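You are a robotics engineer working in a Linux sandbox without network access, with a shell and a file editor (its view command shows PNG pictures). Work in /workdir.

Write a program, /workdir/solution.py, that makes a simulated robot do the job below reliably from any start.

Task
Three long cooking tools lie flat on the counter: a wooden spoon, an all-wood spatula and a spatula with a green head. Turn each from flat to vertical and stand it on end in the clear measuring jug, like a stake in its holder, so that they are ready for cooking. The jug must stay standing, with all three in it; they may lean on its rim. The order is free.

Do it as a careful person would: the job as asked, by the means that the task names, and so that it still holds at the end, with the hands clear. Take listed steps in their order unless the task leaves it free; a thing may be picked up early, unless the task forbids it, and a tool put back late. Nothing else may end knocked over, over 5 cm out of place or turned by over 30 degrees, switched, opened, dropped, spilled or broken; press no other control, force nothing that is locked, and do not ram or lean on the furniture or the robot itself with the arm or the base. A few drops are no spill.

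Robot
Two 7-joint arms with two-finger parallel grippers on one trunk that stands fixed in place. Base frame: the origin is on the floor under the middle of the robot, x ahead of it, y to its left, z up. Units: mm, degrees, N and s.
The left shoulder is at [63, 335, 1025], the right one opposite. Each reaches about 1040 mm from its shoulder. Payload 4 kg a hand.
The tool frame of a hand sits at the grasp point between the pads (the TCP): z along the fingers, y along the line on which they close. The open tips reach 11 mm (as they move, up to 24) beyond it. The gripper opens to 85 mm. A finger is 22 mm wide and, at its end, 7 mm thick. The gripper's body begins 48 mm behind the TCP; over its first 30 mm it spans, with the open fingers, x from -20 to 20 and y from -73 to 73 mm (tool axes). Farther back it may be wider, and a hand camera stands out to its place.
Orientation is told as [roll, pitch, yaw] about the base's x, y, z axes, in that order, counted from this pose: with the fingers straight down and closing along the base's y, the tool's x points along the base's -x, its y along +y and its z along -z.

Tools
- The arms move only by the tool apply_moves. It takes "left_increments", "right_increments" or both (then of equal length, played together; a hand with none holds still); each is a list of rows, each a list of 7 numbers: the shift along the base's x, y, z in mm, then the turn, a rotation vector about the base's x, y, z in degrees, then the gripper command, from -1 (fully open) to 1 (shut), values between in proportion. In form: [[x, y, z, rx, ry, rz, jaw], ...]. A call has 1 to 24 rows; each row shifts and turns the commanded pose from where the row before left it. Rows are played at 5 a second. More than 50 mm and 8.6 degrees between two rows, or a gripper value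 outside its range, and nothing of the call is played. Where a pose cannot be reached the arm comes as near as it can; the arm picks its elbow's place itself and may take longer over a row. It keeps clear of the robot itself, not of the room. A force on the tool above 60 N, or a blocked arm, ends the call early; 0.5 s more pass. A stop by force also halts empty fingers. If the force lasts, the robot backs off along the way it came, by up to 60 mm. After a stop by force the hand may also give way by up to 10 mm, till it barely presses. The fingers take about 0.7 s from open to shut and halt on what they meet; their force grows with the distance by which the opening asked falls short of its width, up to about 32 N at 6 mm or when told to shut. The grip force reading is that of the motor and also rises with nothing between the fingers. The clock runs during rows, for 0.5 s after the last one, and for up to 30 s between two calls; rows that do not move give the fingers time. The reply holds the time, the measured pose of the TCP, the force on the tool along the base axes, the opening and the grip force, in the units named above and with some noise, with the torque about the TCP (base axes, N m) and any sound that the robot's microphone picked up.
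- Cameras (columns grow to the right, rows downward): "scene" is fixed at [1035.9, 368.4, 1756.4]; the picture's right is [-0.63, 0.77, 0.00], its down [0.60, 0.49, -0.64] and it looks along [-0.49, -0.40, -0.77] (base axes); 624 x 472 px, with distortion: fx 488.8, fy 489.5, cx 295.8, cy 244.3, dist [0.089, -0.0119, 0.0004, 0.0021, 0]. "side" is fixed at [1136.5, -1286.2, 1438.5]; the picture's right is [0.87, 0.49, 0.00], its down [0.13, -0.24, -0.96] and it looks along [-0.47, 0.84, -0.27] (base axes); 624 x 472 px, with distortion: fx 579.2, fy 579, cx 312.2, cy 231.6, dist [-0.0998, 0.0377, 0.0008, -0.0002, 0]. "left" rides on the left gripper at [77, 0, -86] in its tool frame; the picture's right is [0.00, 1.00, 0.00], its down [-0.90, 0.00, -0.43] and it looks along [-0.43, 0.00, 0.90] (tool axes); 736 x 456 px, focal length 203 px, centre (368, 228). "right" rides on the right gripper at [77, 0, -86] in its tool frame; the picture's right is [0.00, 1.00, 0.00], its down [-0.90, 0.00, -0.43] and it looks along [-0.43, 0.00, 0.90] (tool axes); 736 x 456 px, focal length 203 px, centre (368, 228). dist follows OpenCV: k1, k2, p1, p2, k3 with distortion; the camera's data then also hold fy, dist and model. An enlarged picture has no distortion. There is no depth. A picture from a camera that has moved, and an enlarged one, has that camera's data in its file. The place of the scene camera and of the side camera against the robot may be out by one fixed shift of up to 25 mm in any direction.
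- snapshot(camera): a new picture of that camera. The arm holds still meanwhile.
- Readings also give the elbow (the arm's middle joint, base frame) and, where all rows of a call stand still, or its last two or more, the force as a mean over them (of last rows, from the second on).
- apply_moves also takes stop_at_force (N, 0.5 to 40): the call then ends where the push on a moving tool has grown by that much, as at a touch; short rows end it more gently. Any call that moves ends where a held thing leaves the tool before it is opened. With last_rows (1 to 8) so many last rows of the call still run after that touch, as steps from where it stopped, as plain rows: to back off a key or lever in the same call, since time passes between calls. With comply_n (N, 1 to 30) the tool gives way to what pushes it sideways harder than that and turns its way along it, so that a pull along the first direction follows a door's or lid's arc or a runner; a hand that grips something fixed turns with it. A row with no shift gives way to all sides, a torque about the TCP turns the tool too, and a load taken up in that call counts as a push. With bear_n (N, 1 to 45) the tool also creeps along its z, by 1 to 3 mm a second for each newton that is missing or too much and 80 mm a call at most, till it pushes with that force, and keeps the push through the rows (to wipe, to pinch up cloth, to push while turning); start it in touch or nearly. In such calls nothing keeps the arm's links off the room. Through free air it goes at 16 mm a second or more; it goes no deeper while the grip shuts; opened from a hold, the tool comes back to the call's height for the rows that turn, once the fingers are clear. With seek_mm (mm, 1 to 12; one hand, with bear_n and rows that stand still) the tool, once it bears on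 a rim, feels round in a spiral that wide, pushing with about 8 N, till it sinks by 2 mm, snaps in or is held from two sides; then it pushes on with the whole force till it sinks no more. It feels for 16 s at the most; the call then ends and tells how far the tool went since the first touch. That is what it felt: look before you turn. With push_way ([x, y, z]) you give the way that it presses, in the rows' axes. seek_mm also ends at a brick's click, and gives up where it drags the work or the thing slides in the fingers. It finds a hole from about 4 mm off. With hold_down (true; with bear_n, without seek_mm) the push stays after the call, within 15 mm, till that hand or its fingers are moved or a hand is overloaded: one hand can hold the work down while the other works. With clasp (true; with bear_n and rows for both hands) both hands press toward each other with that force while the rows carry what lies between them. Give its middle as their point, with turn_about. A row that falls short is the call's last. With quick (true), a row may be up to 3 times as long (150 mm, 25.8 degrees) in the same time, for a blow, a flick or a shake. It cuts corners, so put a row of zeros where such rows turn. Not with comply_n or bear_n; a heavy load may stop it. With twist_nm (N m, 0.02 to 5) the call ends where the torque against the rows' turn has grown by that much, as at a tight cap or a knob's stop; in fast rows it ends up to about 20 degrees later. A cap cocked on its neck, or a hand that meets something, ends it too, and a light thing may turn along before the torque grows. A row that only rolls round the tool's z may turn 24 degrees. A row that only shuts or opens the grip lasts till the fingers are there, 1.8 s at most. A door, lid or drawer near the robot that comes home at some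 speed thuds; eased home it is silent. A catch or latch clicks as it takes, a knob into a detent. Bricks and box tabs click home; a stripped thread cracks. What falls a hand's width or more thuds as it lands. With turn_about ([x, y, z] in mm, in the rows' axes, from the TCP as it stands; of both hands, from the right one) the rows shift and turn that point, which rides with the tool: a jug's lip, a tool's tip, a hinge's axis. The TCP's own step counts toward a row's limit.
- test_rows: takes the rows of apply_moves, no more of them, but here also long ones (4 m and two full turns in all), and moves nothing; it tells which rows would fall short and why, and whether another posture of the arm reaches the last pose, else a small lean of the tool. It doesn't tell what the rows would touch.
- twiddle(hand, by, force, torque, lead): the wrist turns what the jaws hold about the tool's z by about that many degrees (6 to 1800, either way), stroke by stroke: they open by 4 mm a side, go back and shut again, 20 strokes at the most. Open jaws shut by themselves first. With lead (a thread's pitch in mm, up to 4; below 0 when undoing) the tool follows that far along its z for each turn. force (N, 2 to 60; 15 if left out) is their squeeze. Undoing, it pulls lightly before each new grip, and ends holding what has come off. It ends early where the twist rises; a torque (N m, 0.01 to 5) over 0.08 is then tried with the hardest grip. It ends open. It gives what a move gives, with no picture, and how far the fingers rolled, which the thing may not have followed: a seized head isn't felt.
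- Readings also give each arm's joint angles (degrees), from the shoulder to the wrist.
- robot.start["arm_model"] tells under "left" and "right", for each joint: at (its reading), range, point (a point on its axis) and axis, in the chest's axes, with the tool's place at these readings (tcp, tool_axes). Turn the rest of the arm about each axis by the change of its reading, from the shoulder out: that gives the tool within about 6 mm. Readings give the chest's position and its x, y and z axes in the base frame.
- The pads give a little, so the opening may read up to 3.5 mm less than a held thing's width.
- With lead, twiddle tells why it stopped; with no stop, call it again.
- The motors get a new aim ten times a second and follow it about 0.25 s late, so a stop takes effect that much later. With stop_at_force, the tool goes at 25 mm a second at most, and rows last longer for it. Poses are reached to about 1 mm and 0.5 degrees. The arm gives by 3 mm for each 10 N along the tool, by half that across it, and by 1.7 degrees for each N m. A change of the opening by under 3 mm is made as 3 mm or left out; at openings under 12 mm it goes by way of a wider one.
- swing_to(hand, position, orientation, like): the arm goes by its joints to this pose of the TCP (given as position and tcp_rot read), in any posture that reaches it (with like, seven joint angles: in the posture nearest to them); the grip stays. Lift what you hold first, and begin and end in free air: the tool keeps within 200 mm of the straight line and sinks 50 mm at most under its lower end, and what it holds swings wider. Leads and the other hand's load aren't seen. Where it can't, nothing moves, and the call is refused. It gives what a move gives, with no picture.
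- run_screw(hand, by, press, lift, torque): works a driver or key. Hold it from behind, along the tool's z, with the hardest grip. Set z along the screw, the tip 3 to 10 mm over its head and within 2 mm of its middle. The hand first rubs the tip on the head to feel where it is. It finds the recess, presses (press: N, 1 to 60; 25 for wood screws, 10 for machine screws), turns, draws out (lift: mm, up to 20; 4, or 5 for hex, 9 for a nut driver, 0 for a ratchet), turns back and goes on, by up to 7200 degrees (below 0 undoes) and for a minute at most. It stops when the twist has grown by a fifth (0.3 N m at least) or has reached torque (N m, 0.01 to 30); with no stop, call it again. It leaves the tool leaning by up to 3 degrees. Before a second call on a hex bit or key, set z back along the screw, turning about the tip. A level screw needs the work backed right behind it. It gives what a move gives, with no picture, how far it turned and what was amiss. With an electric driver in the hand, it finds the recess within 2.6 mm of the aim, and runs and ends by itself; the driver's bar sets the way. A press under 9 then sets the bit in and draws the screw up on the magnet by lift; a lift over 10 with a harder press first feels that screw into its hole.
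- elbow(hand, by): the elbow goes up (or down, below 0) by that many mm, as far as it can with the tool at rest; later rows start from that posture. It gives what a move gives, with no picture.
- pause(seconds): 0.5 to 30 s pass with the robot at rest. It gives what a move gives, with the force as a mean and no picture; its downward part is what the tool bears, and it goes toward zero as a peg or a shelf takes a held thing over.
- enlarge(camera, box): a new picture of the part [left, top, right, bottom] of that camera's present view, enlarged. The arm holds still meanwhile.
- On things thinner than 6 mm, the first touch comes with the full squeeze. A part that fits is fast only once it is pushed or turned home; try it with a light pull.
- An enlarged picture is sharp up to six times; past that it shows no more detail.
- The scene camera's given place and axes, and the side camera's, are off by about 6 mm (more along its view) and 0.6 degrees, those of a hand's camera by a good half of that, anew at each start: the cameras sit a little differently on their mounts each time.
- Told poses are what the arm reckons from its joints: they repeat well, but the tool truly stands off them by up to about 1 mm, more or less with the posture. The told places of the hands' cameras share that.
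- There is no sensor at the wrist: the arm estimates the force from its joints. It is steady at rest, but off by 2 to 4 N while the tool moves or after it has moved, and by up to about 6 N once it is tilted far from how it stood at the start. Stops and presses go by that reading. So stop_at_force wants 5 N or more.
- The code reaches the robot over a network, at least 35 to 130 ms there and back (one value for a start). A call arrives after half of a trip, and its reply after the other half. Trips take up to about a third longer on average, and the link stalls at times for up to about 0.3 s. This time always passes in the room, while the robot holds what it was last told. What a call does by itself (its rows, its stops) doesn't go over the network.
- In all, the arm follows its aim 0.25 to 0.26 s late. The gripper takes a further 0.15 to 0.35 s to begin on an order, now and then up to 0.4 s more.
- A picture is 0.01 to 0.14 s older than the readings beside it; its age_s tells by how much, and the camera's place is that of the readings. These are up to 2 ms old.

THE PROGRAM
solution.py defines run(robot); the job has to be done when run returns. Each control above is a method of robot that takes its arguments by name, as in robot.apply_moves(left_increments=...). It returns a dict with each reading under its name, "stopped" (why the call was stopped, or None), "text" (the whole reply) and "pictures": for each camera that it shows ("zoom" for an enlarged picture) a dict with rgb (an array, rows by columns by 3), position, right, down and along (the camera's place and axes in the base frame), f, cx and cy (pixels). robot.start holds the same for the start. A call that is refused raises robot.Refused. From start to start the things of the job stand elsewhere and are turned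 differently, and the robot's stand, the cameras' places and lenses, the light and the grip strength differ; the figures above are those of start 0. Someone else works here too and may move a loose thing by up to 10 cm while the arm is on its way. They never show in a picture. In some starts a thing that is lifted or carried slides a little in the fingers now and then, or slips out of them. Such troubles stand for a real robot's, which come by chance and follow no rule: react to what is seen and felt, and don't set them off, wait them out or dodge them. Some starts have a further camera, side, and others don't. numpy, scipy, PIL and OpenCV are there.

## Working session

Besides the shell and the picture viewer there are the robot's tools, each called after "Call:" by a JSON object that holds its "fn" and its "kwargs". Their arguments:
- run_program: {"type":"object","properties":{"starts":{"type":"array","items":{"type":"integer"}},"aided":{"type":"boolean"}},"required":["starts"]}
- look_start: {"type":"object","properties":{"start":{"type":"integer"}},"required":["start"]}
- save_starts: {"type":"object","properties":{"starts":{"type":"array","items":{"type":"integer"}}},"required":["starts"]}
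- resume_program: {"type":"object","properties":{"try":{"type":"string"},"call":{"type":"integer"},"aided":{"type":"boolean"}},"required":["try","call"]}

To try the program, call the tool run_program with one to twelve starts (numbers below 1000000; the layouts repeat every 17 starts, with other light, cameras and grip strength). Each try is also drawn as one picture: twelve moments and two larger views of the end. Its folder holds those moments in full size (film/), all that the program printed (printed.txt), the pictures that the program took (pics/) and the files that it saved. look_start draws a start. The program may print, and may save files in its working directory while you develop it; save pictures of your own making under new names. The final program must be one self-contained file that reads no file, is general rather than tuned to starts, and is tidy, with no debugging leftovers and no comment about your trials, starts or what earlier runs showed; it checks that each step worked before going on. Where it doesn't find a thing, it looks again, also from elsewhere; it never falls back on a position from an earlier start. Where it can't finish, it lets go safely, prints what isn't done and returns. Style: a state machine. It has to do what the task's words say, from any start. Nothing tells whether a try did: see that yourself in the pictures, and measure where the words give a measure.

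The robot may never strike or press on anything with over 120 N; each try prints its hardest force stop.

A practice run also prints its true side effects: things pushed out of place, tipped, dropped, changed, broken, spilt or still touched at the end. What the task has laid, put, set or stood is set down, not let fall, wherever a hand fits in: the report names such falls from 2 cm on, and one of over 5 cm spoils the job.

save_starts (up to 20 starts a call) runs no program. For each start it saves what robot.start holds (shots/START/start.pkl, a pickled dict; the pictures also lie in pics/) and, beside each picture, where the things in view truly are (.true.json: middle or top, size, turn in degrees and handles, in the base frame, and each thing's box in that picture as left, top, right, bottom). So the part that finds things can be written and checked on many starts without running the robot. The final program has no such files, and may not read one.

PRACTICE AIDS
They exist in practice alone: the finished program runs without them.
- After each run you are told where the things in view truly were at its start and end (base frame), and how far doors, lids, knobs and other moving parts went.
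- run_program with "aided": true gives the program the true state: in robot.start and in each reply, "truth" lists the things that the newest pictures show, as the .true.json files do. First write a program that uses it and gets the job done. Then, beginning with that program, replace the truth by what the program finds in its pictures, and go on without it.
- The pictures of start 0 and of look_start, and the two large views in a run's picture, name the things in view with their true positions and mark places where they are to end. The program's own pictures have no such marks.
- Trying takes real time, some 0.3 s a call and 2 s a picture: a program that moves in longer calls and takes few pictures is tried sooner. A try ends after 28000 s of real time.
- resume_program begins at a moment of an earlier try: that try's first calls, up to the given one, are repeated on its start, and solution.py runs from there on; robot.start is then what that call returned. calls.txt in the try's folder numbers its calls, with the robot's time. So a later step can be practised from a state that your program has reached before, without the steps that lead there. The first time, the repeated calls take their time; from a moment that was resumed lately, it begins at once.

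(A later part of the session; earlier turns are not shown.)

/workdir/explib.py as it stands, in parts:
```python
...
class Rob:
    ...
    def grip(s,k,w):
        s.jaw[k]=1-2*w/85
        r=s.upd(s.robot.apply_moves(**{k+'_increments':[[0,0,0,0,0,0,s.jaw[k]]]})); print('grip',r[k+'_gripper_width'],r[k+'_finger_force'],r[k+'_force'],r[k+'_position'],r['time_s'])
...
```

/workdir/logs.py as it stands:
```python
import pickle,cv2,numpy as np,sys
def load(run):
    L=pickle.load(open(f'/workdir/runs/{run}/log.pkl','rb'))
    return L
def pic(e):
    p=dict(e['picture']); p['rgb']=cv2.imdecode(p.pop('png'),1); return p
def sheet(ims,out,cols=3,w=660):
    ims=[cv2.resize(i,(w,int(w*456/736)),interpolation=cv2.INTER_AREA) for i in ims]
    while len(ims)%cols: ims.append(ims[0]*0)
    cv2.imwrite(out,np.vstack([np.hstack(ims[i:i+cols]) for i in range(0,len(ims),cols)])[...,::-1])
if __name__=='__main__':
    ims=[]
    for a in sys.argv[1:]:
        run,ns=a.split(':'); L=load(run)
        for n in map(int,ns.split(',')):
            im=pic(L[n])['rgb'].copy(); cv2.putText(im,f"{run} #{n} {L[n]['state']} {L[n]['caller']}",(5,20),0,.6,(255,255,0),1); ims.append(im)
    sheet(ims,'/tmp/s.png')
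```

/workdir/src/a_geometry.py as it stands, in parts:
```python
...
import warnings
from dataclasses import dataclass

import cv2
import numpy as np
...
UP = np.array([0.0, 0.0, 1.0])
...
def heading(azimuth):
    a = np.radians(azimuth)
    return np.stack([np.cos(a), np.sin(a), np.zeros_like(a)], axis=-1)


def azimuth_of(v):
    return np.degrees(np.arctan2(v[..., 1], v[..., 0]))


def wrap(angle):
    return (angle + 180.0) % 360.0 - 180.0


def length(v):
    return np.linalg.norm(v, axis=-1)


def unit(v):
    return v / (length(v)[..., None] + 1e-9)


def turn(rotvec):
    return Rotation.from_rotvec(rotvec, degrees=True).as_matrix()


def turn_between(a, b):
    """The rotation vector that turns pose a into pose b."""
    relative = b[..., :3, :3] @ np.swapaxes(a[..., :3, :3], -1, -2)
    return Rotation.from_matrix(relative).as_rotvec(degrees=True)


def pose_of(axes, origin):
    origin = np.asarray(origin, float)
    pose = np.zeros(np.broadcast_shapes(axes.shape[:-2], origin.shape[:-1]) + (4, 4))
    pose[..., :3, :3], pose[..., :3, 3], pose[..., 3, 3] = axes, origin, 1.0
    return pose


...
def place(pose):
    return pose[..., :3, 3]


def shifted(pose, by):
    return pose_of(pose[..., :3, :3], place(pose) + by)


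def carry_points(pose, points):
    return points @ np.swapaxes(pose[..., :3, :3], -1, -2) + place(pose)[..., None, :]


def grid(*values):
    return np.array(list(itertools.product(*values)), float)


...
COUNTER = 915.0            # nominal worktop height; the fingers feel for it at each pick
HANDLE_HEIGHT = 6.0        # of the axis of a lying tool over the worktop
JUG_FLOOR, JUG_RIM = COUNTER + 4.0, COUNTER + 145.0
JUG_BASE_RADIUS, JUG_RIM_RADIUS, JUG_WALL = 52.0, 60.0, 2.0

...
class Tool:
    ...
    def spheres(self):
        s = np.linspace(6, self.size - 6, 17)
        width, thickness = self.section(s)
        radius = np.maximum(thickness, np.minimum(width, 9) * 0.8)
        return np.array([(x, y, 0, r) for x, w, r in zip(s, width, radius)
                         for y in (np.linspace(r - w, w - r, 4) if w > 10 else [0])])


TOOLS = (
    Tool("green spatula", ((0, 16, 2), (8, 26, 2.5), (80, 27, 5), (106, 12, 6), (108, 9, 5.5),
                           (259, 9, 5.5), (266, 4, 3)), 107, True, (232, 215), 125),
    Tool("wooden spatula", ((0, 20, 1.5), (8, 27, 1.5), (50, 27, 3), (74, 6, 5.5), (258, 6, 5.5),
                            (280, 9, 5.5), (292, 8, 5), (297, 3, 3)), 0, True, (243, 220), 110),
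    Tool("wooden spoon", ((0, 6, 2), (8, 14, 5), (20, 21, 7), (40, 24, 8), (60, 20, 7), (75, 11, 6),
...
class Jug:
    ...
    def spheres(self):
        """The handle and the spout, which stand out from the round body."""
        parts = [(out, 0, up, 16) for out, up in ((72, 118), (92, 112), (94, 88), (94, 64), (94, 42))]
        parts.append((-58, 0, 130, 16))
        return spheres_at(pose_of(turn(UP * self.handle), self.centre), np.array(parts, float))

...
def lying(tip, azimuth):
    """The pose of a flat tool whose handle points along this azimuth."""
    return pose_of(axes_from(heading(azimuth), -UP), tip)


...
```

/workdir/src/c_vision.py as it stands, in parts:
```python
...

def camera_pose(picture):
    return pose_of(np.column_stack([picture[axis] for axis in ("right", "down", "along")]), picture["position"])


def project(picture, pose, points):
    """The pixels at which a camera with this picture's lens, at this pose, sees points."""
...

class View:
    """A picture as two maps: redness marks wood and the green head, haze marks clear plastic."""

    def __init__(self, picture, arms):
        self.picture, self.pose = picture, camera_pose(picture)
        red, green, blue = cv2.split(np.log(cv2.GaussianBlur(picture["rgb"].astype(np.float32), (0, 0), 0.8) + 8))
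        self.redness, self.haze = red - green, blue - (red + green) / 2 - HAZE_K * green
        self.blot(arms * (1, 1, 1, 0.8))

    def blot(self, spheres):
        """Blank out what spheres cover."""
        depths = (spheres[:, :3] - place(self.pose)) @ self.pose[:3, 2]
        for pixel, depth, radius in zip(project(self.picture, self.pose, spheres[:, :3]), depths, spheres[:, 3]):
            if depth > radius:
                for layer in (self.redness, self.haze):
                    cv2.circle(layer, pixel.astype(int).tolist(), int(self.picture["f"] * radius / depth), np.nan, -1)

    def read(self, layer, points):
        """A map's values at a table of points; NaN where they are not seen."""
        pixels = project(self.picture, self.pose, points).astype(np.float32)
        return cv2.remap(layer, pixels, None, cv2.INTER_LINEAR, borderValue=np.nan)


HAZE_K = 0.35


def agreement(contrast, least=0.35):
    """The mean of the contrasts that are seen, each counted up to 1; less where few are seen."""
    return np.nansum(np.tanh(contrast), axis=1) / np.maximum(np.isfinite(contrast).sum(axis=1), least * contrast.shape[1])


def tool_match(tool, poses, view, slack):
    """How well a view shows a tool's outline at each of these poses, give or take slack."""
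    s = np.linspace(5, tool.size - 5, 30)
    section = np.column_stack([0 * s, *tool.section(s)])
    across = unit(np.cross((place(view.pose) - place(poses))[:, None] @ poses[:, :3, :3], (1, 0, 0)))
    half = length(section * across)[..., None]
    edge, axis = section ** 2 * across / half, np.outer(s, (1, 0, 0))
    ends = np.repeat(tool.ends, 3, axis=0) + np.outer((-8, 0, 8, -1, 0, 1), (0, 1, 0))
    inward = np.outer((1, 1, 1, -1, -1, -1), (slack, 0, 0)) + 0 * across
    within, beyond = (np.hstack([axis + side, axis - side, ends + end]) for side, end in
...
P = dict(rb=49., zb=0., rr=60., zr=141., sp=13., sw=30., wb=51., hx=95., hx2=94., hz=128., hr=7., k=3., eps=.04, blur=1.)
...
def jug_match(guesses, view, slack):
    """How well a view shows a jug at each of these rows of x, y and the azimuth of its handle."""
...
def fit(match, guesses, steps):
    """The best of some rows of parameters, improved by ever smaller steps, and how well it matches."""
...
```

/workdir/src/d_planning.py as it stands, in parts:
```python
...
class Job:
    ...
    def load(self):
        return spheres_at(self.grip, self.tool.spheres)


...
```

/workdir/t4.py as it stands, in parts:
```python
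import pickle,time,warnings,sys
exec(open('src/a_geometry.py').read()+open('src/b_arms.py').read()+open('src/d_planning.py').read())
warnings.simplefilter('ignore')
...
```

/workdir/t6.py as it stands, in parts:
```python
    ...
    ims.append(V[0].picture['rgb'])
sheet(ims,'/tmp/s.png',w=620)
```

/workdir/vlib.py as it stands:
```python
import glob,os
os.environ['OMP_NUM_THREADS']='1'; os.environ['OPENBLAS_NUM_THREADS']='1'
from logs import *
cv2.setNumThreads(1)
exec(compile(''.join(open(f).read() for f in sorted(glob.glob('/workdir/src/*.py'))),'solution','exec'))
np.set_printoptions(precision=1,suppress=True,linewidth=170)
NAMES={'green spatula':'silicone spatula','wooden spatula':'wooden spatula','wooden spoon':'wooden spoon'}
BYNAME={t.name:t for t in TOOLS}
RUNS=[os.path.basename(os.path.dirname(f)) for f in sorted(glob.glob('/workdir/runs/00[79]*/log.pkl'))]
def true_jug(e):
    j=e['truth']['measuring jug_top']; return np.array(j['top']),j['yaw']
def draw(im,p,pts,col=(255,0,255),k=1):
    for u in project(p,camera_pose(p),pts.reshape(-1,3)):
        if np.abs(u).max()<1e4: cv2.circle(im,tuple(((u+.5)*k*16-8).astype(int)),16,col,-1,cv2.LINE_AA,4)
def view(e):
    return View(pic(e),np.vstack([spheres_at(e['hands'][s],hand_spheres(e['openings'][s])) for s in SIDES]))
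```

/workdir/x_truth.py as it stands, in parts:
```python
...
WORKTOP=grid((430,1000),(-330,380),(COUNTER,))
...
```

```bash
cd /workdir; sed -i 's/^P = dict(.*/P = dict(rb=47., zb=-3., rr=59., zr=141., sp=13., sw=26., wb=50., hx=96., hx2=94., hz=128., hr=8., k=3., eps=.04)/' src/c_vision.py
cat > ts.py <<'E'
from vlib import *
import vlib,time
LOGS={r:load(r) for r in RUNS}
for a in sys.argv[1:]:
    vlib.HAZE_K,P['k'],P['eps']=map(float,a.split(','))
    res=[]; t0=time.time(); bad=0; W=[]
    for run,L in LOGS.items():
        for n,e in enumerate(L):
            if e['caller']=='see_jug' and e['state']!='insert':
                v=view(e); c,y=true_jug(e); d=unit((c-place(v.pose))*(1,1,0))[:2]
                g=grid(c[0]+np.arange(-42,43,6),c[1]+np.arange(-42,43,6),(y,))
                b,m=fit(lambda q,s:jug_match(q,v,s),g,(4,4,6))
                far=g[length(g[:,:2]-b[:2])>20]; b2,m2=fit(lambda q,s:jug_match(q,v,s)-(length(q[:,:2]-b[:2])<15),far,(4,4,6))
                err=b[:2]-c[:2]; W.append((err@d,err@(-d[1],d[0]),wrap(b[2]-y),m,m2))
                if length(err)>13 or m2>.75*m: print('  ',run,n,np.round(W[-1],2).tolist())
            if e['caller']!='survey' or e['camera']!='left' or 0<n<len(L)-4: continue
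            V=[view(e),view(L[n+1])]; c,y=true_jug(e)
            g=grid(range(470,1000,7),range(-330,400,7),(0,))
            both=lambda q,s:np.mean([jug_match(q,v,s) for v in V],axis=0)
            M=np.concatenate([both(p,5) for p in np.array_split(g,8)]); b=g[M.argmax()]; m=M.max(); m2=M[length(g-b)>30].max()
            R=[fit(lambda q,s:jug_match(q,v,s),b+grid((-8,-4,0,4,8),(-8,-4,0,4,8),range(0,360,6)),(3,3,4)) for v in V]
            B=np.array([r[0] for r in R]); err=B[:,:2]-c[:2]; bad+=(np.abs(wrap(B[:,2]-y))>12).sum()
            res.append((*err[0],*err[1],*err.mean(0),m,m2))
            if m2>.7*m or np.abs(err).max()>10: print(run,n,err.ravel(),wrap(B[:,2]-y),np.round([m,m2,R[0][1],R[1][1]],2).tolist())
    res=np.array(res); W=np.array(W); np.set_printoptions(precision=2)
    print(a,'SURVEY mean',res.mean(0),'sd',res.std(0),'bad yaw',bad,'\n   WATCH',W.mean(0),W.std(0),'min',W[:,3].min().round(2),'max2',W[:,4].max().round(2),round(time.time()-t0))
E
python ts.py 0.35,3,.04 0.35,6,.03 > /tmp/a.txt & python ts.py 0.35,3,.02 0.45,3,.04 > /tmp/b.txt; wait; cat /tmp/a.txt /tmp/b.txt
```

```text
007_start1 0 [-1.2  3.   4.2  8.5] [ 2. -2.] [0.32, 0.24, 0.45, 0.53]
009_start18 0 [-2.  -4.8  3.5  5.2] [-2. -3.] [0.3, 0.23, 0.43, 0.58]
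009_start18 39 [ 1.  -1.8  3.2  5.2] [-4. -3.] [0.26, 0.25, 0.29, 0.47]
009_start21 36 [ -3.5  -1.   -4.2 -10.8] [ 8. -1.] [0.42, 0.17, 0.48, 0.57]
009_start26 0 [-6.  -0.5  7.5 14.8] [-2.  3.] [0.33, 0.19, 0.52, 0.57]
009_start26 43 [-5.2  0.   5.8 14.5] [-31.  47.] [0.3, 0.21, 0.42, 0.52]
009_start30 0 [-4.   1.2 10.5  2.2] [   1. -173.] [0.44, 0.16, 0.53, 0.64]
   009_start30 6 [14.01, -4.65, -1.5, 0.62, 0.26]
   009_start30 11 [14.01, -4.65, -1.5, 0.62, 0.31]
009_start30 41 [-1.2  1.5 12.   3.5] [-162.    1.] [0.35, 0.18, 0.47, 0.61]
   009_start32 40 [-2.91, 1.25, 0.0, 0.24, 0.21]
0.35,3,.04 SURVEY mean [ 0.34  0.13 -0.29  1.63  0.03  0.88  0.41  0.19] sd [3.69 3.06 4.65 5.18 2.49 3.29 0.08 0.03] bad yaw 17 
   WATCH [1.48 0.16 0.35 0.5  0.24] [4.76 3.57 3.47 0.08 0.05] min 0.24 max2 0.38 35
007_start1 0 [-2.    3.    4.25  8.5 ] [2. 1.] [0.28, 0.2, 0.42, 0.46]
009_start18 0 [-2.   -4.75  3.5   5.25] [-2. -3.] [0.27, 0.19, 0.39, 0.54]
009_start18 39 [ 1.   -1.75  3.5   5.25] [-4. -3.] [0.23, 0.22, 0.27, 0.42]
009_start21 0 [ -2.75  -1.75  -1.75 -11.25] [-2.  0.] [0.45, 0.17, 0.52, 0.59]
009_start21 36 [ -4.25  -1.75  -3.25 -10.5 ] [ 8. -2.] [0.36, 0.15, 0.44, 0.52]
009_start26 0 [-6.    0.25  7.5  14.75] [3. 4.] [0.29, 0.17, 0.44, 0.52]
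009_start26 43 [-6.75  0.25  6.   14.5 ] [-14.  47.] [0.26, 0.18, 0.37, 0.46]
009_start30 0 [-4.    1.25 10.5   2.25] [ 169. -173.] [0.39, 0.16, 0.47, 0.61]
   009_start30 6 [14.01, -4.65, -1.5, 0.56, 0.24]
   009_start30 11 [13.03, -4.82, -1.5, 0.57, 0.28]
009_start30 41 [-1.25  1.5  12.    2.75] [-162.    0.] [0.3, 0.16, 0.43, 0.56]
   009_start32 40 [-2.91, 1.25, 0.0, 0.2, 0.16]
0.35,6,.03 SURVEY mean [-0.23  0.32 -0.25  1.33 -0.24  0.82  0.37  0.16] sd [3.78 3.11 4.66 5.46 2.49 3.46 0.08 0.02] bad yaw 19 
   WATCH [1.43 0.23 0.28 0.45 0.22] [4.67 3.59 3.58 0.07 0.05] min 0.2 max2 0.36 32
007_start0 66 [3.  5.2 4.8 1.2] [  -1. -153.] [0.33, 0.23, 0.49, 0.51]
007_start1 0 [-2.   2.2  3.5  8.5] [-2. -2.] [0.36, 0.27, 0.55, 0.59]
009_start18 0 [-2.  -4.8  3.5  4.8] [-2. -2.] [0.32, 0.26, 0.54, 0.65]
009_start18 39 [ 224.2 -183.   213.2 -186.8] [137. -48.] [0.28, 0.28, 0.29, 0.28]
009_start21 0 [ -2.8  -1.8  -1.8 -12. ] [-2.  1.] [0.55, 0.2, 0.63, 0.71]
009_start21 36 [ -3.5  -1.   -4.2 -10.8] [ 8. -1.] [0.44, 0.19, 0.53, 0.62]
   009_start25 65 [12.98, 1.26, 1.5, 0.56, 0.42]
009_start26 0 [-6.   0.2  6.  15.5] [-2.  1.] [0.35, 0.21, 0.58, 0.64]
009_start26 43 [-5.2  0.   6.5 14.5] [-30.  49.] [0.31, 0.23, 0.46, 0.54]
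009_start30 0 [-4.8  1.2 10.2  2.2] [   1. -173.] [0.48, 0.18, 0.6, 0.73]
   009_start30 6 [14.01, -4.65, -1.5, 0.69, 0.37]
   009_start30 11 [14.01, -4.65, -1.5, 0.68, 0.35]
009_start30 41 [-2.   1.5 12.   3.5] [-162.    1.] [0.37, 0.2, 0.53, 0.66]
   009_start32 40 [-2.91, 1.25, 0.0, 0.28, 0.23]
0.35,3,.02 SURVEY mean [ 6.73 -5.01  5.67 -3.89  6.2  -4.45  0.44  0.22] sd [37.5  30.67 35.88 31.82 36.53 31.13  0.09  0.03] bad yaw 19 
   WATCH [1.49 0.22 0.18 0.55 0.27] [4.84 3.63 3.39 0.08 0.06] min 0.28 max2 0.42 33
007_start1 0 [-1.25  3.    3.5   8.5 ] [ 2. -2.] [0.33, 0.24, 0.52, 0.53]
009_start18 0 [-2.   -4.75  4.    5.5 ] [ 2. -3.] [0.3, 0.22, 0.5, 0.6]
009_start18 39 [ 1.75 -1.75  3.25  4.75] [-4. -3.] [0.27, 0.24, 0.3, 0.5]
009_start21 0 [ -2.75  -1.75  -1.75 -11.25] [-2.  0.] [0.51, 0.18, 0.59, 0.64]
009_start21 36 [ -5.    -2.5   -4.25 -10.75] [ 8. -1.] [0.42, 0.18, 0.49, 0.57]
009_start26 0 [-5.25  0.25  7.5  14.75] [3. 4.] [0.33, 0.19, 0.51, 0.56]
009_start26 43 [-5.25 -0.5   6.5  14.25] [-29.  49.] [0.3, 0.21, 0.41, 0.52]
009_start30 0 [-4.    1.25 11.25  2.75] [2. 0.] [0.44, 0.18, 0.57, 0.69]
   009_start30 6 [14.01, -4.65, -1.5, 0.59, 0.35]
   009_start30 11 [14.01, -4.65, -3.0, 0.59, 0.32]
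009_start30 41 [-1.25  1.5  12.    3.5 ] [-162.    1.] [0.36, 0.19, 0.48, 0.62]
   009_start32 40 [-2.16, -1.83, 4.5, 0.29, 0.25]
0.45,3,.04 SURVEY mean [ 0.47  0.2  -0.38  1.5   0.05  0.85  0.42  0.2 ] sd [3.61 3.16 4.78 5.35 2.45 3.43 0.08 0.02] bad yaw 14 
   WATCH [1.31 0.17 0.41 0.51 0.25] [4.75 3.67 3.29 0.07 0.06] min 0.29 max2 0.39 32
```

```bash
cd /workdir; python - <<'E'
s=open('src/c_vision.py').read()
a=s.index('class View:')
s=s[:a]+'''class View:
    """A picture as two maps: redness marks wood and the green head, haze marks clear plastic."""

    def __init__(self, picture, arms):
        self.picture, self.pose = picture, camera_pose(picture)
        red, green, blue = cv2.split(np.log(cv2.GaussianBlur(picture["rgb"].astype(np.float32), (0, 0), 0.8) + 8))
        self.redness, self.haze = red - green, blue - 0.5 * red - 0.9 * green
        self.blot(arms * (1, 1, 1, 0.8))

    def blot(self, spheres):
        """Blank out what spheres cover."""
        depths = (spheres[:, :3] - place(self.pose)) @ self.pose[:3, 2]
        for pixel, depth, radius in zip(project(self.picture, self.pose, spheres[:, :3]), depths, spheres[:, 3]):
            if depth > radius:
                for layer in (self.redness, self.haze):
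                    cv2.circle(layer, pixel.astype(int).tolist(), int(self.picture["f"] * radius / depth), np.nan, -1)

    def read(self, layer, points):
        """A map's values at a table of points; NaN where they are not seen."""
        pixels = project(self.picture, self.pose, points).astype(np.float32)
        return cv2.remap(layer, pixels, None, cv2.INTER_LINEAR, borderValue=np.nan)

    def eye_in(self, poses):
        return (place(self.pose) - place(poses))[:, None] @ poses[:, :3, :3]


def agreement(contrast, least):
    """The mean of the contrasts that are seen, each counted up to 1; lower if less than that share is seen."""
    seen = np.isfinite(contrast).sum(axis=1)
    return np.nansum(np.tanh(contrast), axis=1) / np.maximum(seen, least * contrast.shape[1])


def tool_match(tool, view, poses, slack):
    """How well a view shows a tool's outline at each of these poses, give or take slack."""
    s = np.linspace(5, tool.size - 5, 36)
    section = np.column_stack([0 * s, *tool.section(s)])
    across = unit(np.cross(view.eye_in(poses), (1, 0, 0)))
    half = length(section * across)[..., None]
    edge, axis = section ** 2 * across / half, np.outer(s, (1, 0, 0))
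    ends = np.repeat(tool.ends, 3, axis=0) + np.outer((-8, 0, 8, -1, 0, 1), (0, 1, 0))
    inward = np.outer((1, 1, 1, -1, -1, -1), (slack, 0, 0)) + 0 * across
    within, beyond = (np.hstack([axis + side, axis - side, ends + end]) for side, end in
                      ((edge * np.maximum(1 - slack / half, 0), inward), (edge + slack * across, -inward)))
    contrast = view.read(view.redness, carry_points(poses, within)) - view.read(view.redness, carry_points(poses, beyond))
    return agreement(contrast / np.where(within[0, :, 0] < tool.green_to, -0.2, 0.12), 0.4)


def jug_edges(eye):
    """A jug's edges, seen from eyes in its frame: their points, the way along and the way into the plastic."""
    azimuth = np.arange(0, 360, 10.0)
    spout = 13 * np.maximum(0, 1 - np.abs(azimuth - 180) / 26)[:, None]
    rim = (JUG_RIM_RADIUS + spout) * heading(azimuth) + UP * (JUG_RIM - JUG_FLOOR)
    base = (JUG_BASE_RADIUS - 3) * heading(azimuth) - UP * 3
    bar = np.vstack([[(68, 0, 128), (76, 0, 128), (84, 0, 127), (92, 0, 122)], np.linspace((96, 0, 112), (94, 0, 38), 10)])
    edges = [(rim, np.gradient(rim, axis=0), base - rim), (base, np.gradient(base, axis=0), rim - base)]
    flare = (JUG_RIM_RADIUS - JUG_BASE_RADIUS) / (JUG_RIM - JUG_FLOOR)
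    grazing = np.degrees(np.arccos(np.minimum((JUG_BASE_RADIUS + flare * eye[..., 2]) / length(eye[..., :2]), 1)))
    for side in (1, -1):
        out = heading(azimuth_of(eye) + side * grazing)
        wall, aside = UP + flare * out, side * unit(np.cross(bar - eye, np.gradient(bar, axis=0)))
        edges += [(JUG_BASE_RADIUS * out + np.linspace(8, 125, 18)[:, None] * wall, wall, -out),
                  (bar + 8 * aside, np.gradient(bar, axis=0), -aside)]
    return [np.hstack(parts) for parts in zip(*(np.broadcast_arrays(eye, *edge)[1:] for edge in edges))]


def jug_match(view, poses, slack):
    """How well a view shows a jug at each of these poses: the haze steps up across its edges, and not along them."""
    eye = view.eye_in(poses)
    points, along, into = jug_edges(eye)
    across = unit(np.cross(points - eye, along))
    across *= np.sign((across * into).sum(axis=-1, keepdims=True))
    step, drift = (view.read(view.haze, carry_points(poses, points + slack * way))
                   - view.read(view.haze, carry_points(poses, points - slack * way))
                   for way in (across, unit(np.cross(points - eye, across))))
    return agreement(step / (0.04 + 3 * np.abs(drift)), 0.6)


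def varied(pose, changes, pivot=0.0):
    """A pose, shifted and turned in its own frame by each row of changes, about a point on its x axis."""
    axes, pivot = turn(changes[:, 3:]), np.array([pivot, 0, 0])
    return pose @ pose_of(axes, changes[:, :3] + pivot - axes @ pivot)


def matches(match, poses, slack):
    return np.concatenate([match(part, slack) for part in np.array_split(poses, len(poses) // 1000 + 1)])


def fit(match, guesses, steps, pivot=0.0):
    """The best of the guessed poses, improved by ever smaller steps, and how well it matches."""
    best = guesses[matches(match, guesses, 6.0).argmax()]
    moves = grid(*[(0, -step, step) if step else (0,) for step in steps])
    for scale in (1, 1, 1, 0.5, 0.5, 0.25, 0.25):
        guesses = varied(best, scale * moves, pivot)
        quality = match(guesses, 1.2 + 3 * scale)
        best = guesses[quality.argmax()]
    return best, quality.max()


def find_jug(views, known=None):
    """The jug, wherever on the worktop it stands, with a slight preference for how it was known; or None."""
    xs, ys = (np.arange(low, high, 5) for low, high in zip(WORKTOP.min(axis=0)[:2] + 50, WORKTOP.max(axis=0)))
    places = pose_of(np.eye(3), grid(xs, ys, (JUG_FLOOR,)))
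    votes = sum(cv2.dilate(matches(partial(jug_match, view), places, 4.0).reshape(len(xs), -1), np.ones((3, 3)))
                for view in views).ravel()
    if known:
        votes += 0.1 * (length(place(places) - known.centre) < 15)
    nearby = grid(range(-10, 11, 5), range(-10, 11, 5), (0,), (0,), (0,), range(0, 360, 90))
    turns = np.outer(np.arange(0, 360, 3.0), (0, 0, 0, 0, 0, 1))
    centres, votes_for_turn = [], 0.03 * np.cos(np.radians(turns[:, 5] - known.handle)) if known else 0
    for view in views:
        pose, _ = fit(partial(jug_match, view), varied(places[votes.argmax()], nearby), (3, 3, 0, 0, 0, 0))
        quality = jug_match(view, varied(pose_of(np.eye(3), place(pose)), turns), 2.0)
        if quality.max() > 0.3:
            centres.append(place(pose))
            votes_for_turn = votes_for_turn + quality
    return Jug(np.mean(centres, axis=0), turns[votes_for_turn.argmax(), 5]) if centres else None


def fit_lying(tool, view, guesses):
    return fit(partial(tool_match, tool, view), guesses, (4, 3, 0, 0, 0, 1.2), 0.6 * tool.size)


def search_lying(tool, view):
    """The best pose for a tool with its handle on any thin strip of wood on the worktop, and its match."""
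    xs, ys = (np.arange(low, high, 6) for low, high in zip(WORKTOP.min(axis=0)[:2], WORKTOP.max(axis=0)))
    points = grid(xs, ys, (COUNTER + HANDLE_HEIGHT,))
    redness = np.nan_to_num(view.read(view.redness, points.reshape(len(xs), -1, 3)), nan=1.0)
    strips = cv2.morphologyEx(redness, cv2.MORPH_TOPHAT, np.ones((5, 5))).ravel()
    azimuths = np.arange(0, 360, 5.0)
    tips = points[np.argsort(-strips * (redness.ravel() < 1))[:300], None] - 0.65 * tool.size * heading(azimuths)
    return fit_lying(tool, view, lying(tips, azimuths).reshape(-1, 4, 4))


def find_lying(tool, view, near):
    """The pose of a lying tool close to the line on which it was last seen; or None."""
    changes = grid(range(-105, 106, 7), range(-20, 21, 4), (0,), (0,), (0,), range(-9, 10, 3))
    pose, quality = fit_lying(tool, view, varied(near, changes, 0.7 * tool.size))
    return pose, quality


def find_held(tool, view, hand, grip):
    """How a tool hangs in a hand, given how it hung before: it may swivel and slide between the pads. Or None."""
    pads = -grip[0, 3] / grip[0, 0]
    changes = grid(range(-18, 19, 6), (0,), range(-8, 9, 4), (0,), range(-45, 46, 2), (0,))

    def match(poses, slack):
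        return tool_match(tool, view, poses, slack) - length(turn_between(hand @ grip, poses)) / 400

    pose, quality = fit(match, varied(hand @ grip, changes, pads), (3, 0, 2, 0, 0.8, 0), pads)
    seen = np.linalg.inv(hand) @ pose
    camera_error = (carry_points(grip, np.array([(pads, 0, 0)]))[0] - place(seen)) @ seen[:3, 2]
    return shifted(seen, camera_error * seen[:3, 2]), quality, camera_error
'''
s=s.replace('''def camera_pose(picture):''','''WORKTOP = grid((430, 1000), (-330, 380), (COUNTER,))


def camera_pose(picture):''')
open('src/c_vision.py','w').write(s)
s=open('src/a_geometry.py').read()
s=s.replace("from dataclasses import dataclass\n","from dataclasses import dataclass\nfrom functools import partial\n").replace("52.0, 60.0, 2.0","50.0, 59.0, 2.0")
open('src/a_geometry.py','w').write(s)
E
cat >> vlib.py <<'E'
def true_lying(e,tool):
    t=e['truth'][NAMES[tool.name]]
    if t['foot_top_z'][1]>950: return None
    c=np.array(t['centre']); c[2]=921
    return lying(c+heading(t['yaw'])*tool.size/2,t['yaw']+180)
def lerr(tool,pose,true):
    p=carry_points(np.linalg.inv(true)@pose,np.array([(tool.size/2,0,0)]))[0]
    return [p[0]-tool.size/2,p[1],wrap(azimuth_of(pose[:3,0])-azimuth_of(true[:3,0]))]
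def outline(tool,pose):
    s=np.linspace(0,tool.size,30); w,_=tool.section(s)
    return carry_points(pose,np.vstack([np.column_stack([s,k*w,0*s]) for k in(1,-1)]))
E
cat > tl.py <<'E'
from vlib import *
import time
R={t:[] for t in TOOLS}; H={t:[] for t in TOOLS}; t0=time.time(); k=0
for run in RUNS[int(sys.argv[1])::2]:
    L=load(run)
    for n,e in enumerate(L):
        if e['caller']=='survey' and e['camera']!='scene' and n<len(L)-4:
            v=view(e)
            for tool in TOOLS:
                T=true_lying(e,tool)
                if T is None: continue
                p,q=search_lying(tool,v); er=lerr(tool,p,T); R[tool].append((*er,q)); k+=1
                if np.abs(er).max()>12 or q<.5: print(run,n,tool.name,np.array(er),round(q,2))
        if e['caller']=='see_lying':
            tool=BYNAME[e['job']['tool']]; T=true_lying(e,tool); near=e['poses'][tool.name]
            p,q=find_lying(tool,view(e),near); er=lerr(tool,p,T)
            if np.abs(er).max()>8 or q<.5: print('  hover',run,n,tool.name,np.array(er),round(q,2),'moved',np.array(lerr(tool,near,T)))
            else: H[tool].append((*er,q))
np.set_printoptions(precision=2)
for t in TOOLS:
    for X in R,H:
        a=np.array(X[t]); a=a[np.abs(a[:,:3]).max(1)<15]; print(t.name,len(a),a.mean(0),a.std(0),a[:,3].min().round(2))
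print((time.time()-t0)/k)
E
python tl.py 0 > /tmp/a.txt & python tl.py 1 > /tmp/b.txt; wait; cat /tmp/a.txt /tmp/b.txt
```

```text
  hover 007_start0 4 green spatula [-11.   -2.8  -0.6] 0.71 moved [ 0. -0.  0.]
  hover 007_start0 30 wooden spoon [-24.   -1.9  -0.3] 0.51 moved [ 0. -0.  0.]
  hover 007_start0 45 wooden spoon [-22.   -0.8   0.3] 0.53 moved [0. 0. 0.]
007_start12 1 wooden spatula [ -38.6  -87.9 -175.3] 0.57
  hover 007_start12 4 green spatula [ 9.  -0.6  0.3] 0.7 moved [ 0. -0.  0.]
007_start12 6 wooden spatula [ -38.6  -87.9 -175.3] 0.57
  hover 007_start12 9 green spatula [ 9.  -0.7  0. ] 0.7 moved [0. 0. 0.]
007_start12 11 wooden spatula [ -38.6  -87.9 -175.3] 0.57
  hover 007_start12 14 green spatula [ 9.  -1.2  0.6] 0.69 moved [0. 0. 0.]
007_start12 16 wooden spatula [ -38.6  -87.9 -175.3] 0.57
  hover 007_start12 19 green spatula [ 9.  -0.5  0.6] 0.7 moved [0. 0. 0.]
007_start12 21 wooden spatula [ -39.5  -87.1 -175.3] 0.56
  hover 007_start12 24 green spatula [ 9.  -0.5  0.6] 0.69 moved [0. 0. 0.]
007_start12 26 wooden spatula [ -38.6  -87.9 -175.3] 0.58
  hover 007_start12 29 green spatula [ 8.  -0.9  1.2] 0.68 moved [0. 0. 0.]
007_start12 31 wooden spatula [ -38.6  -87.9 -175.3] 0.57
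  hover 007_start12 34 green spatula [ 9.  -0.5  0.6] 0.72 moved [0. 0. 0.]
007_start12 36 wooden spatula [ -39.6  -87.7 -175.6] 0.57
  hover 007_start12 44 green spatula [9.  0.1 0.3] 0.7 moved [0. 0. 0.]
  hover 007_start2 24 wooden spatula [-12.    2.8  -0.3] 0.56 moved [ 0. -0.  0.]
007_start2 33 wooden spoon [-269.1  473.3   39.6] 0.71
007_start2 37 wooden spoon [-294.4  277.   -18. ] 0.58
007_start2 38 wooden spoon [-224.9  488.8   44.9] 0.7
  hover 007_start7 34 green spatula [-14.   -3.7  -0.9] 0.75 moved [ 0. -0.  0.]
  hover 009_start18 14 green spatula [ 8.  -1.6 -0.3] 0.8 moved [ 0. -0.  0.]
009_start20 0 wooden spatula [ 106.6   90.3 -168.2] 0.64
009_start20 1 wooden spatula [ 104.1   88.6 -167. ] 0.58
  hover 009_start20 26 wooden spoon [ 9.  -5.7 -0.3] 0.61 moved [ 0. -0.  0.]
  hover 009_start22 14 wooden spatula [-11.    0.1  -0.3] 0.69 moved [ 0. -0.  0.]
  hover 009_start22 15 wooden spatula [-12.   -0.2  -0.3] 0.67 moved [ 0. -0.  0.]
  hover 009_start26 14 wooden spoon [ 1.  -8.4 -0.9] 0.68 moved [ 0. -0.  0.]
  hover 009_start26 15 wooden spoon [12.1 -7.9 -0.7] 0.66 moved [-63.8 -11.1  -1. ]
  hover 009_start26 16 wooden spoon [-1.  -9.1 -0.6] 0.72 moved [0. 0. 0.]
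  hover 009_start26 17 wooden spoon [ 2.  -9.  -0.6] 0.59 moved [0. 0. 0.]
  hover 009_start26 32 wooden spatula [  3.  -10.2  -0.9] 0.79 moved [ 0. -0.  0.]
  hover 009_start26 33 wooden spatula [  5.  -10.2  -0.9] 0.7 moved [ 0. -0.  0.]
009_start30 1 green spatula [12.3 -0.4  0.5] 0.66
009_start30 1 wooden spatula [-14.5  -1.4  -0.3] 0.66
009_start30 1 wooden spoon [ 19.2 114.7   2.7] 0.55
009_start30 27 green spatula [-277.1 -274.2  -79.8] 0.67
  hover 009_start30 30 green spatula [10.   0.7  0. ] 0.82 moved [ 0. -0.  0.]
  hover 009_start30 31 green spatula [11.   0.6 -0.3] 0.75 moved [ 0. -0.  0.]
  hover 009_start32 4 green spatula [-155.5  -37.9   -1.8] 0.24 moved [-43.6 -39.3   0. ]
  hover 009_start32 6 green spatula [41.  -1.5  0.6] 0.69 moved [ 0. -0.  0.]
  hover 009_start32 11 green spatula [-16.8  -0.9   0. ] 0.49 moved [-0. -0.  0.]
green spatula 54 [ 1.42  1.29 -0.17  0.68] [3.39 2.93 0.44 0.04] 0.63
green spatula 42 [ 2.42 -0.12 -0.2   0.73] [3.66 1.49 0.51 0.07] 0.54
wooden spatula 45 [ 0.02  1.68 -0.09  0.69] [3.98 4.   0.51 0.05] 0.61
wooden spatula 15 [ 1.99 -1.54 -0.12  0.67] [2.98 1.7  0.32 0.06] 0.56
wooden spoon 67 [1.38 1.   0.25 0.66] [2.65 3.69 1.23 0.07] 0.51
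wooden spoon 27 [ 1.5  -1.   -0.44  0.59] [2.3  2.44 0.32 0.06] 0.5
0.15528351430734877
  hover 007_start1 10 green spatula [ 9.  -3.3  0. ] 0.78 moved [0. 0. 0.]
  hover 007_start1 21 wooden spatula [ 9.  -4.4 -0.3] 0.75 moved [ 0. -0.  0.]
  hover 007_start1 22 wooden spatula [ 8.  -3.1  0.3] 0.65 moved [ 0. -0.  0.]
  hover 007_start1 27 wooden spatula [10.9 -4.   0.3] 0.64 moved [ 0. -0.  0.]
  hover 007_start1 31 wooden spatula [ 9.  -3.9  0.3] 0.72 moved [ 0. -0.  0.]
  hover 007_start1 32 wooden spatula [11.  -5.1 -0.3] 0.65 moved [ 0. -0.  0.]
  hover 007_start1 37 wooden spatula [ 8.  -5.1 -0.3] 0.65 moved [-0.  0. -0.]
007_start1 39 wooden spatula [  40.9  123.4 -159.6] 0.62
  hover 007_start1 41 wooden spatula [ 8.  -4.2 -0.3] 0.72 moved [-0.  0. -0.]
  hover 007_start1 63 wooden spoon [83.  -3.5  1.2] 0.49 moved [ 0.1 -0.   0.6]
  hover 007_start1 68 wooden spoon [98.1 -3.8 -0.4] 0.51 moved [ 0.1  0.  -0.4]
007_start15 5 wooden spatula [  1.7 -12.3   0.8] 0.77
007_start15 22 wooden spoon [ 344.2 -579.2 -137.9] 0.5
  hover 007_start15 36 green spatula [21.   1.5  0. ] 0.76 moved [0. 0. 0.]
  hover 007_start15 41 green spatula [-13.    3.1  -0.3] 0.75 moved [ 0. -0.  0.]
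  hover 007_start15 46 green spatula [-13.    2.5   0. ] 0.75 moved [ 0. -0.  0.]
  hover 007_start15 51 green spatula [-13.    2.5   0. ] 0.75 moved [ 0. -0.  0.]
007_start15 52 green spatula [-186.9 -469.4  -99.6] 0.66
  hover 007_start15 56 green spatula [-13.    2.5   0. ] 0.75 moved [ 0. -0.  0.]
  hover 007_start15 60 green spatula [-10.    0.8   0. ] 0.8 moved [-0. -0.  0.]
  hover 007_start15 61 green spatula [-13.9   1.4  -0.3] 0.74 moved [-0. -0.  0.]
007_start15 62 green spatula [-185.4 -474.2  -99.9] 0.67
  hover 007_start15 66 green spatula [-13.    2.5   0. ] 0.74 moved [-0. -0.  0.]
007_start15 67 green spatula [-185.8 -481.3  -99.6] 0.67
  hover 007_start15 71 green spatula [-13.    2.5   0. ] 0.75 moved [ 0. -0.  0.]
007_start6 1 wooden spoon [ -76.7 -124.5 -168. ] 0.59
  hover 007_start9 4 green spatula [-14.   -3.5  -0.6] 0.68 moved [ 0. -0.  0.]
  hover 007_start9 9 green spatula [127.9 110.5   4.8] 0.04 moved [22.4 81.6  0. ]
  hover 007_start9 11 green spatula [-32.   -3.8  -1.2] 0.64 moved [ 0. -0.  0.]
  hover 007_start9 16 green spatula [-33.  -3.   0.] 0.64 moved [ 0. -0.  0.]
  hover 007_start9 21 green spatula [-30.9  -4.1  -1.5] 0.63 moved [ 0. -0.  0.]
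  hover 007_start9 26 green spatula [-13.   -3.7  -0.9] 0.67 moved [ 0. -0.  0.]
  hover 007_start9 30 green spatula [-8.  -2.5 -0.6] 0.78 moved [ 0. -0.  0.]
  hover 007_start9 31 green spatula [-29.9  -3.2  -1.2] 0.63 moved [ 0. -0.  0.]
  hover 007_start9 35 green spatula [-8.  -2.4 -0.3] 0.77 moved [ 0. -0.  0.]
  hover 007_start9 36 green spatula [-34.   -2.7   0.6] 0.64 moved [ 0. -0.  0.]
  hover 007_start9 41 green spatula [-32.   -2.7   0.6] 0.64 moved [ 0. -0.  0.]
  hover 007_start9 46 green spatula [-32.   -4.6  -1.2] 0.63 moved [ 0. -0.  0.]
009_start19 1 wooden spatula [  27.2   80.4 -176.3] 0.56
  hover 009_start19 15 green spatula [ 3.1  1.  -0.6] 0.41 moved [-0. -0.  0.]
009_start21 1 wooden spoon [27.8 69.5  3.3] 0.57
  hover 009_start21 4 green spatula [-12.    2.   -0.9] 0.75 moved [ 0. -0.  0.]
009_start25 1 wooden spoon [  0.1 113.8   0. ] 0.56
009_start25 17 wooden spoon [  3.1 115.4   0.3] 0.56
  hover 009_start25 43 wooden spoon [11.1 -2.8 -0.6] 0.57 moved [ 0.1 -0.   0.3]
  hover 009_start25 47 wooden spoon [15.1 -4.4 -0.2] 0.64 moved [ 0.1  0.  -0.5]
  hover 009_start25 48 wooden spoon [26.1 -4.5 -0.5] 0.57 moved [ 0.1  0.  -0.5]
  hover 009_start25 57 wooden spoon [14.1 -4.8  0.3] 0.64 moved [ 0.1 -0.   0.3]
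009_start28 1 wooden spoon [  5.1 108.3   0. ] 0.53
009_start31 1 wooden spoon [44.4 93.6  1.7] 0.57
  hover 009_start33 4 green spatula [ 9.   3.9 -0.3] 0.61 moved [ 0. -0.  0.]
  hover 009_start33 15 wooden spatula [28.6 -4.4 -2.3] 0.58 moved [-72.5  26.2   1. ]
009_start33 18 wooden spatula [ -33.6  142.9 -173.6] 0.62
green spatula 52 [-1.85 -2.93 -0.15  0.7 ] [5.25 3.86 0.56 0.03] 0.64
green spatula 31 [-1.67 -0.74 -0.3   0.76] [5.11 2.73 0.34 0.07] 0.54
wooden spatula 53 [ 1.1   0.14 -0.21  0.7 ] [2.15 5.11 0.48 0.04] 0.64
wooden spatula 31 [ 1.68 -1.28 -0.08  0.69] [2.9  2.93 0.46 0.06] 0.6
wooden spoon 66 [-1.9  -0.56 -0.46  0.69] [2.59 5.21 0.85 0.08] 0.52
wooden spoon 34 [ 1.46 -1.36 -0.08  0.64] [3.46 2.67 0.4  0.07] 0.51
0.15591608311818994
```

```bash
cd /workdir; cat > t7.py <<'E'
from vlib import *
ims=[]
for a in sys.argv[1:]:
    run,ns=a.split(':'); L=load(run)
    for n in map(int,ns.split(',')):
        e=L[n]; v=view(e); tool=BYNAME[e['job']['tool']]; p,q=find_lying(tool,v,e['poses'][tool.name])
        im=v.picture['rgb'].copy(); im[np.isnan(v.redness),2]=120
        draw(im,v.picture,outline(tool,true_lying(e,tool)),(0,255,255)); draw(im,v.picture,outline(tool,p))
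        cv2.putText(im,f"{run} #{n} {q:.2f}",(5,20),0,.6,(255,255,0),1); ims.append(im)
sheet(ims,'/tmp/s.png',w=650)
E
python t7.py 007_start0:4,30 007_start9:11,35 007_start1:63 009_start19:15 009_start26:33 009_start32:6 009_start25:48
```

```text
(no output)
```

View /tmp/s.png

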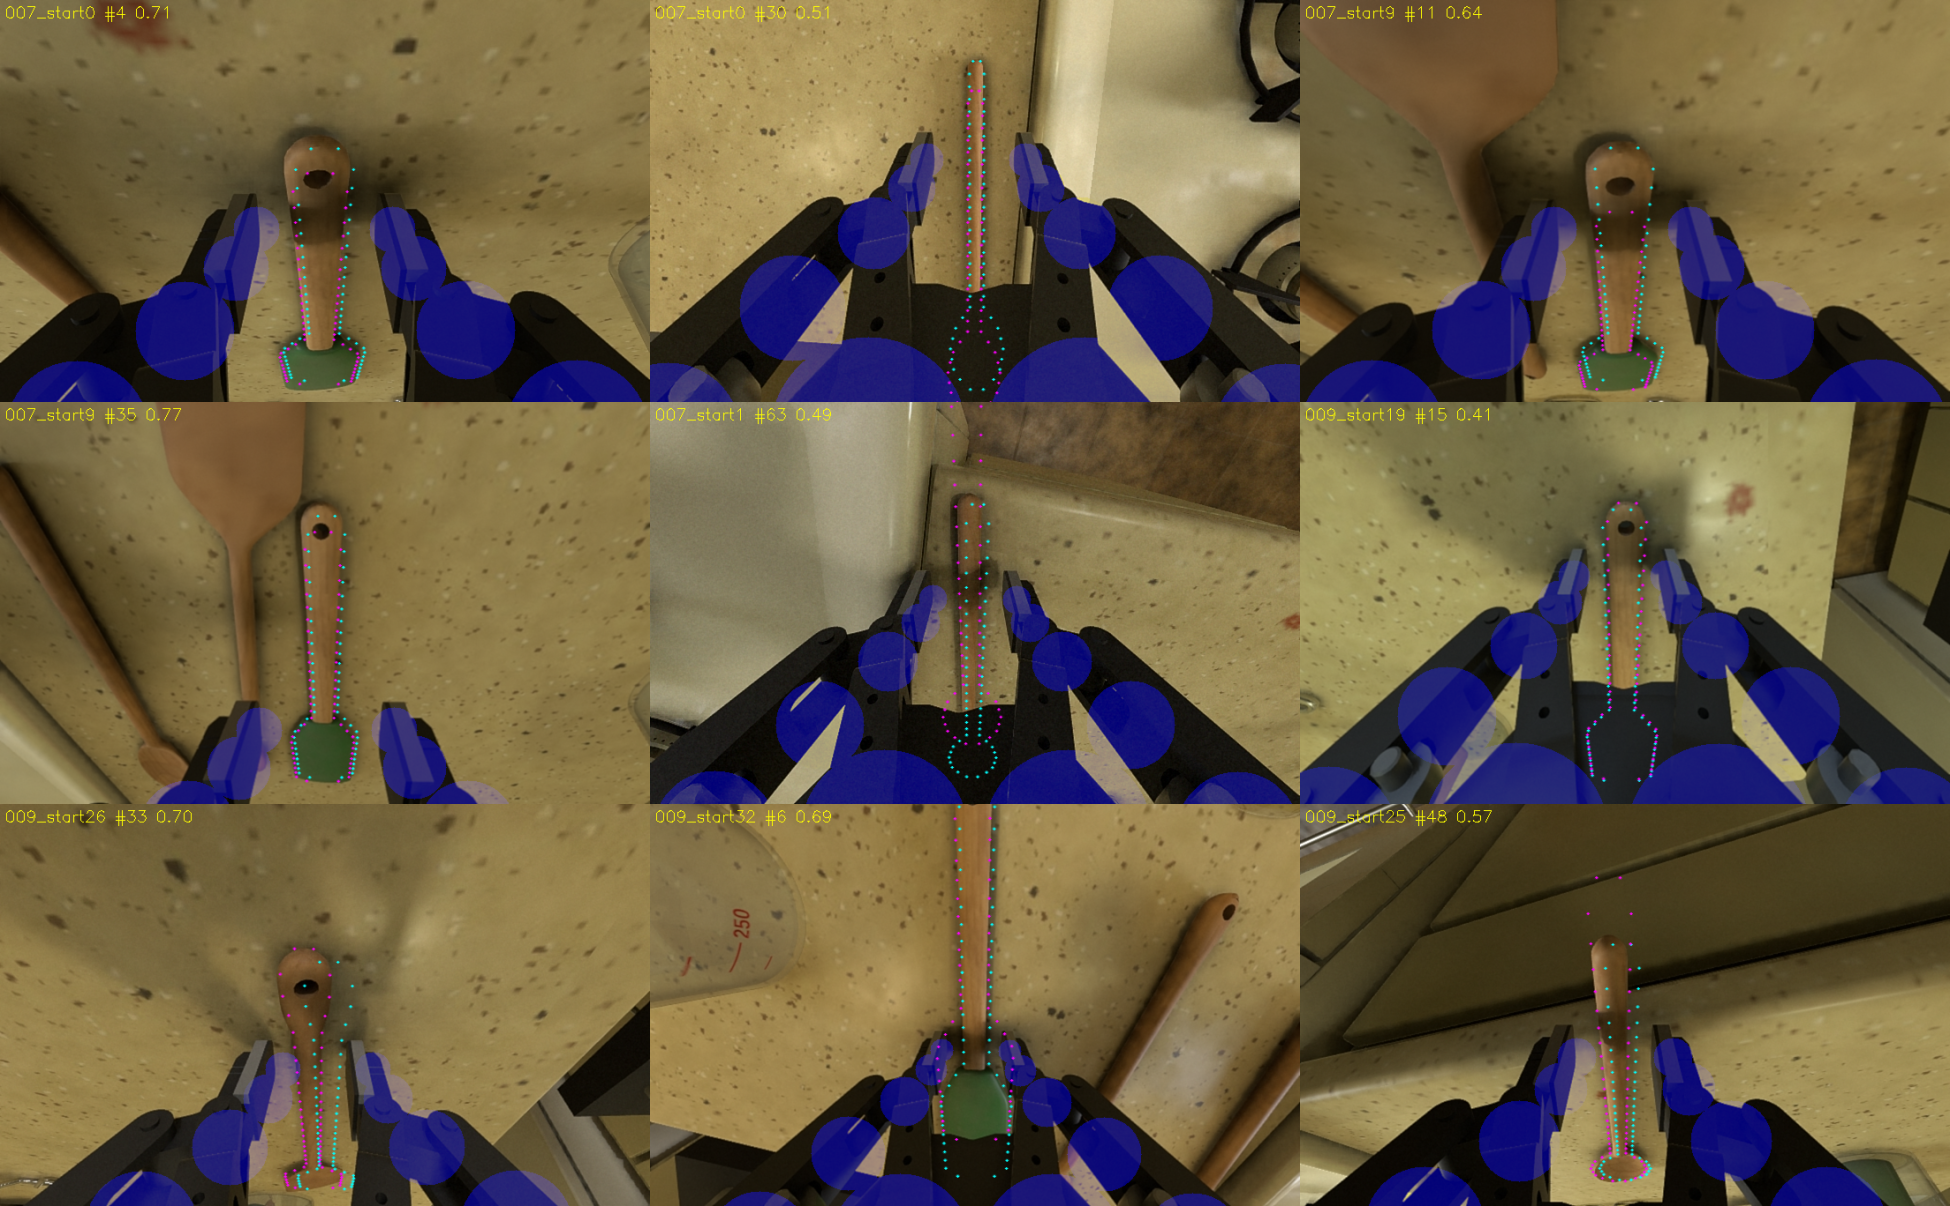

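Call:
{"fn": "save_starts", "kwargs": {"starts": [18,19,20,21,22,25,26,28,30,31,32,33]}}

```text
shots/18: start.pkl, pics/000_scene.true.json, pics/000_right.true.json, pics/000_left.true.json, pics/000_side.true.json
shots/19: start.pkl, pics/000_scene.true.json, pics/000_right.true.json, pics/000_left.true.json, pics/000_side.true.json
shots/20: start.pkl, pics/000_scene.true.json, pics/000_right.true.json, pics/000_left.true.json, pics/000_side.true.json
shots/21: start.pkl, pics/000_scene.true.json, pics/000_right.true.json, pics/000_left.true.json, pics/000_side.true.json
shots/22: start.pkl, pics/000_scene.true.json, pics/000_right.true.json, pics/000_left.true.json, pics/000_side.true.json
shots/25: start.pkl, pics/000_scene.true.json, pics/000_right.true.json, pics/000_left.true.json, pics/000_side.true.json
shots/26: start.pkl, pics/000_scene.true.json, pics/000_right.true.json, pics/000_left.true.json, pics/000_side.true.json
shots/28: start.pkl, pics/000_scene.true.json, pics/000_right.true.json, pics/000_left.true.json, pics/000_side.true.json
shots/30: start.pkl, pics/000_scene.true.json, pics/000_right.true.json, pics/000_left.true.json, pics/000_side.true.json
shots/31: start.pkl, pics/000_scene.true.json, pics/000_right.true.json, pics/000_left.true.json, pics/000_side.true.json
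shots/32: start.pkl, pics/000_scene.true.json, pics/000_right.true.json, pics/000_left.true.json, pics/000_side.true.json
shots/33: start.pkl, pics/000_scene.true.json, pics/000_right.true.json, pics/000_left.true.json, pics/000_side.true.json
```

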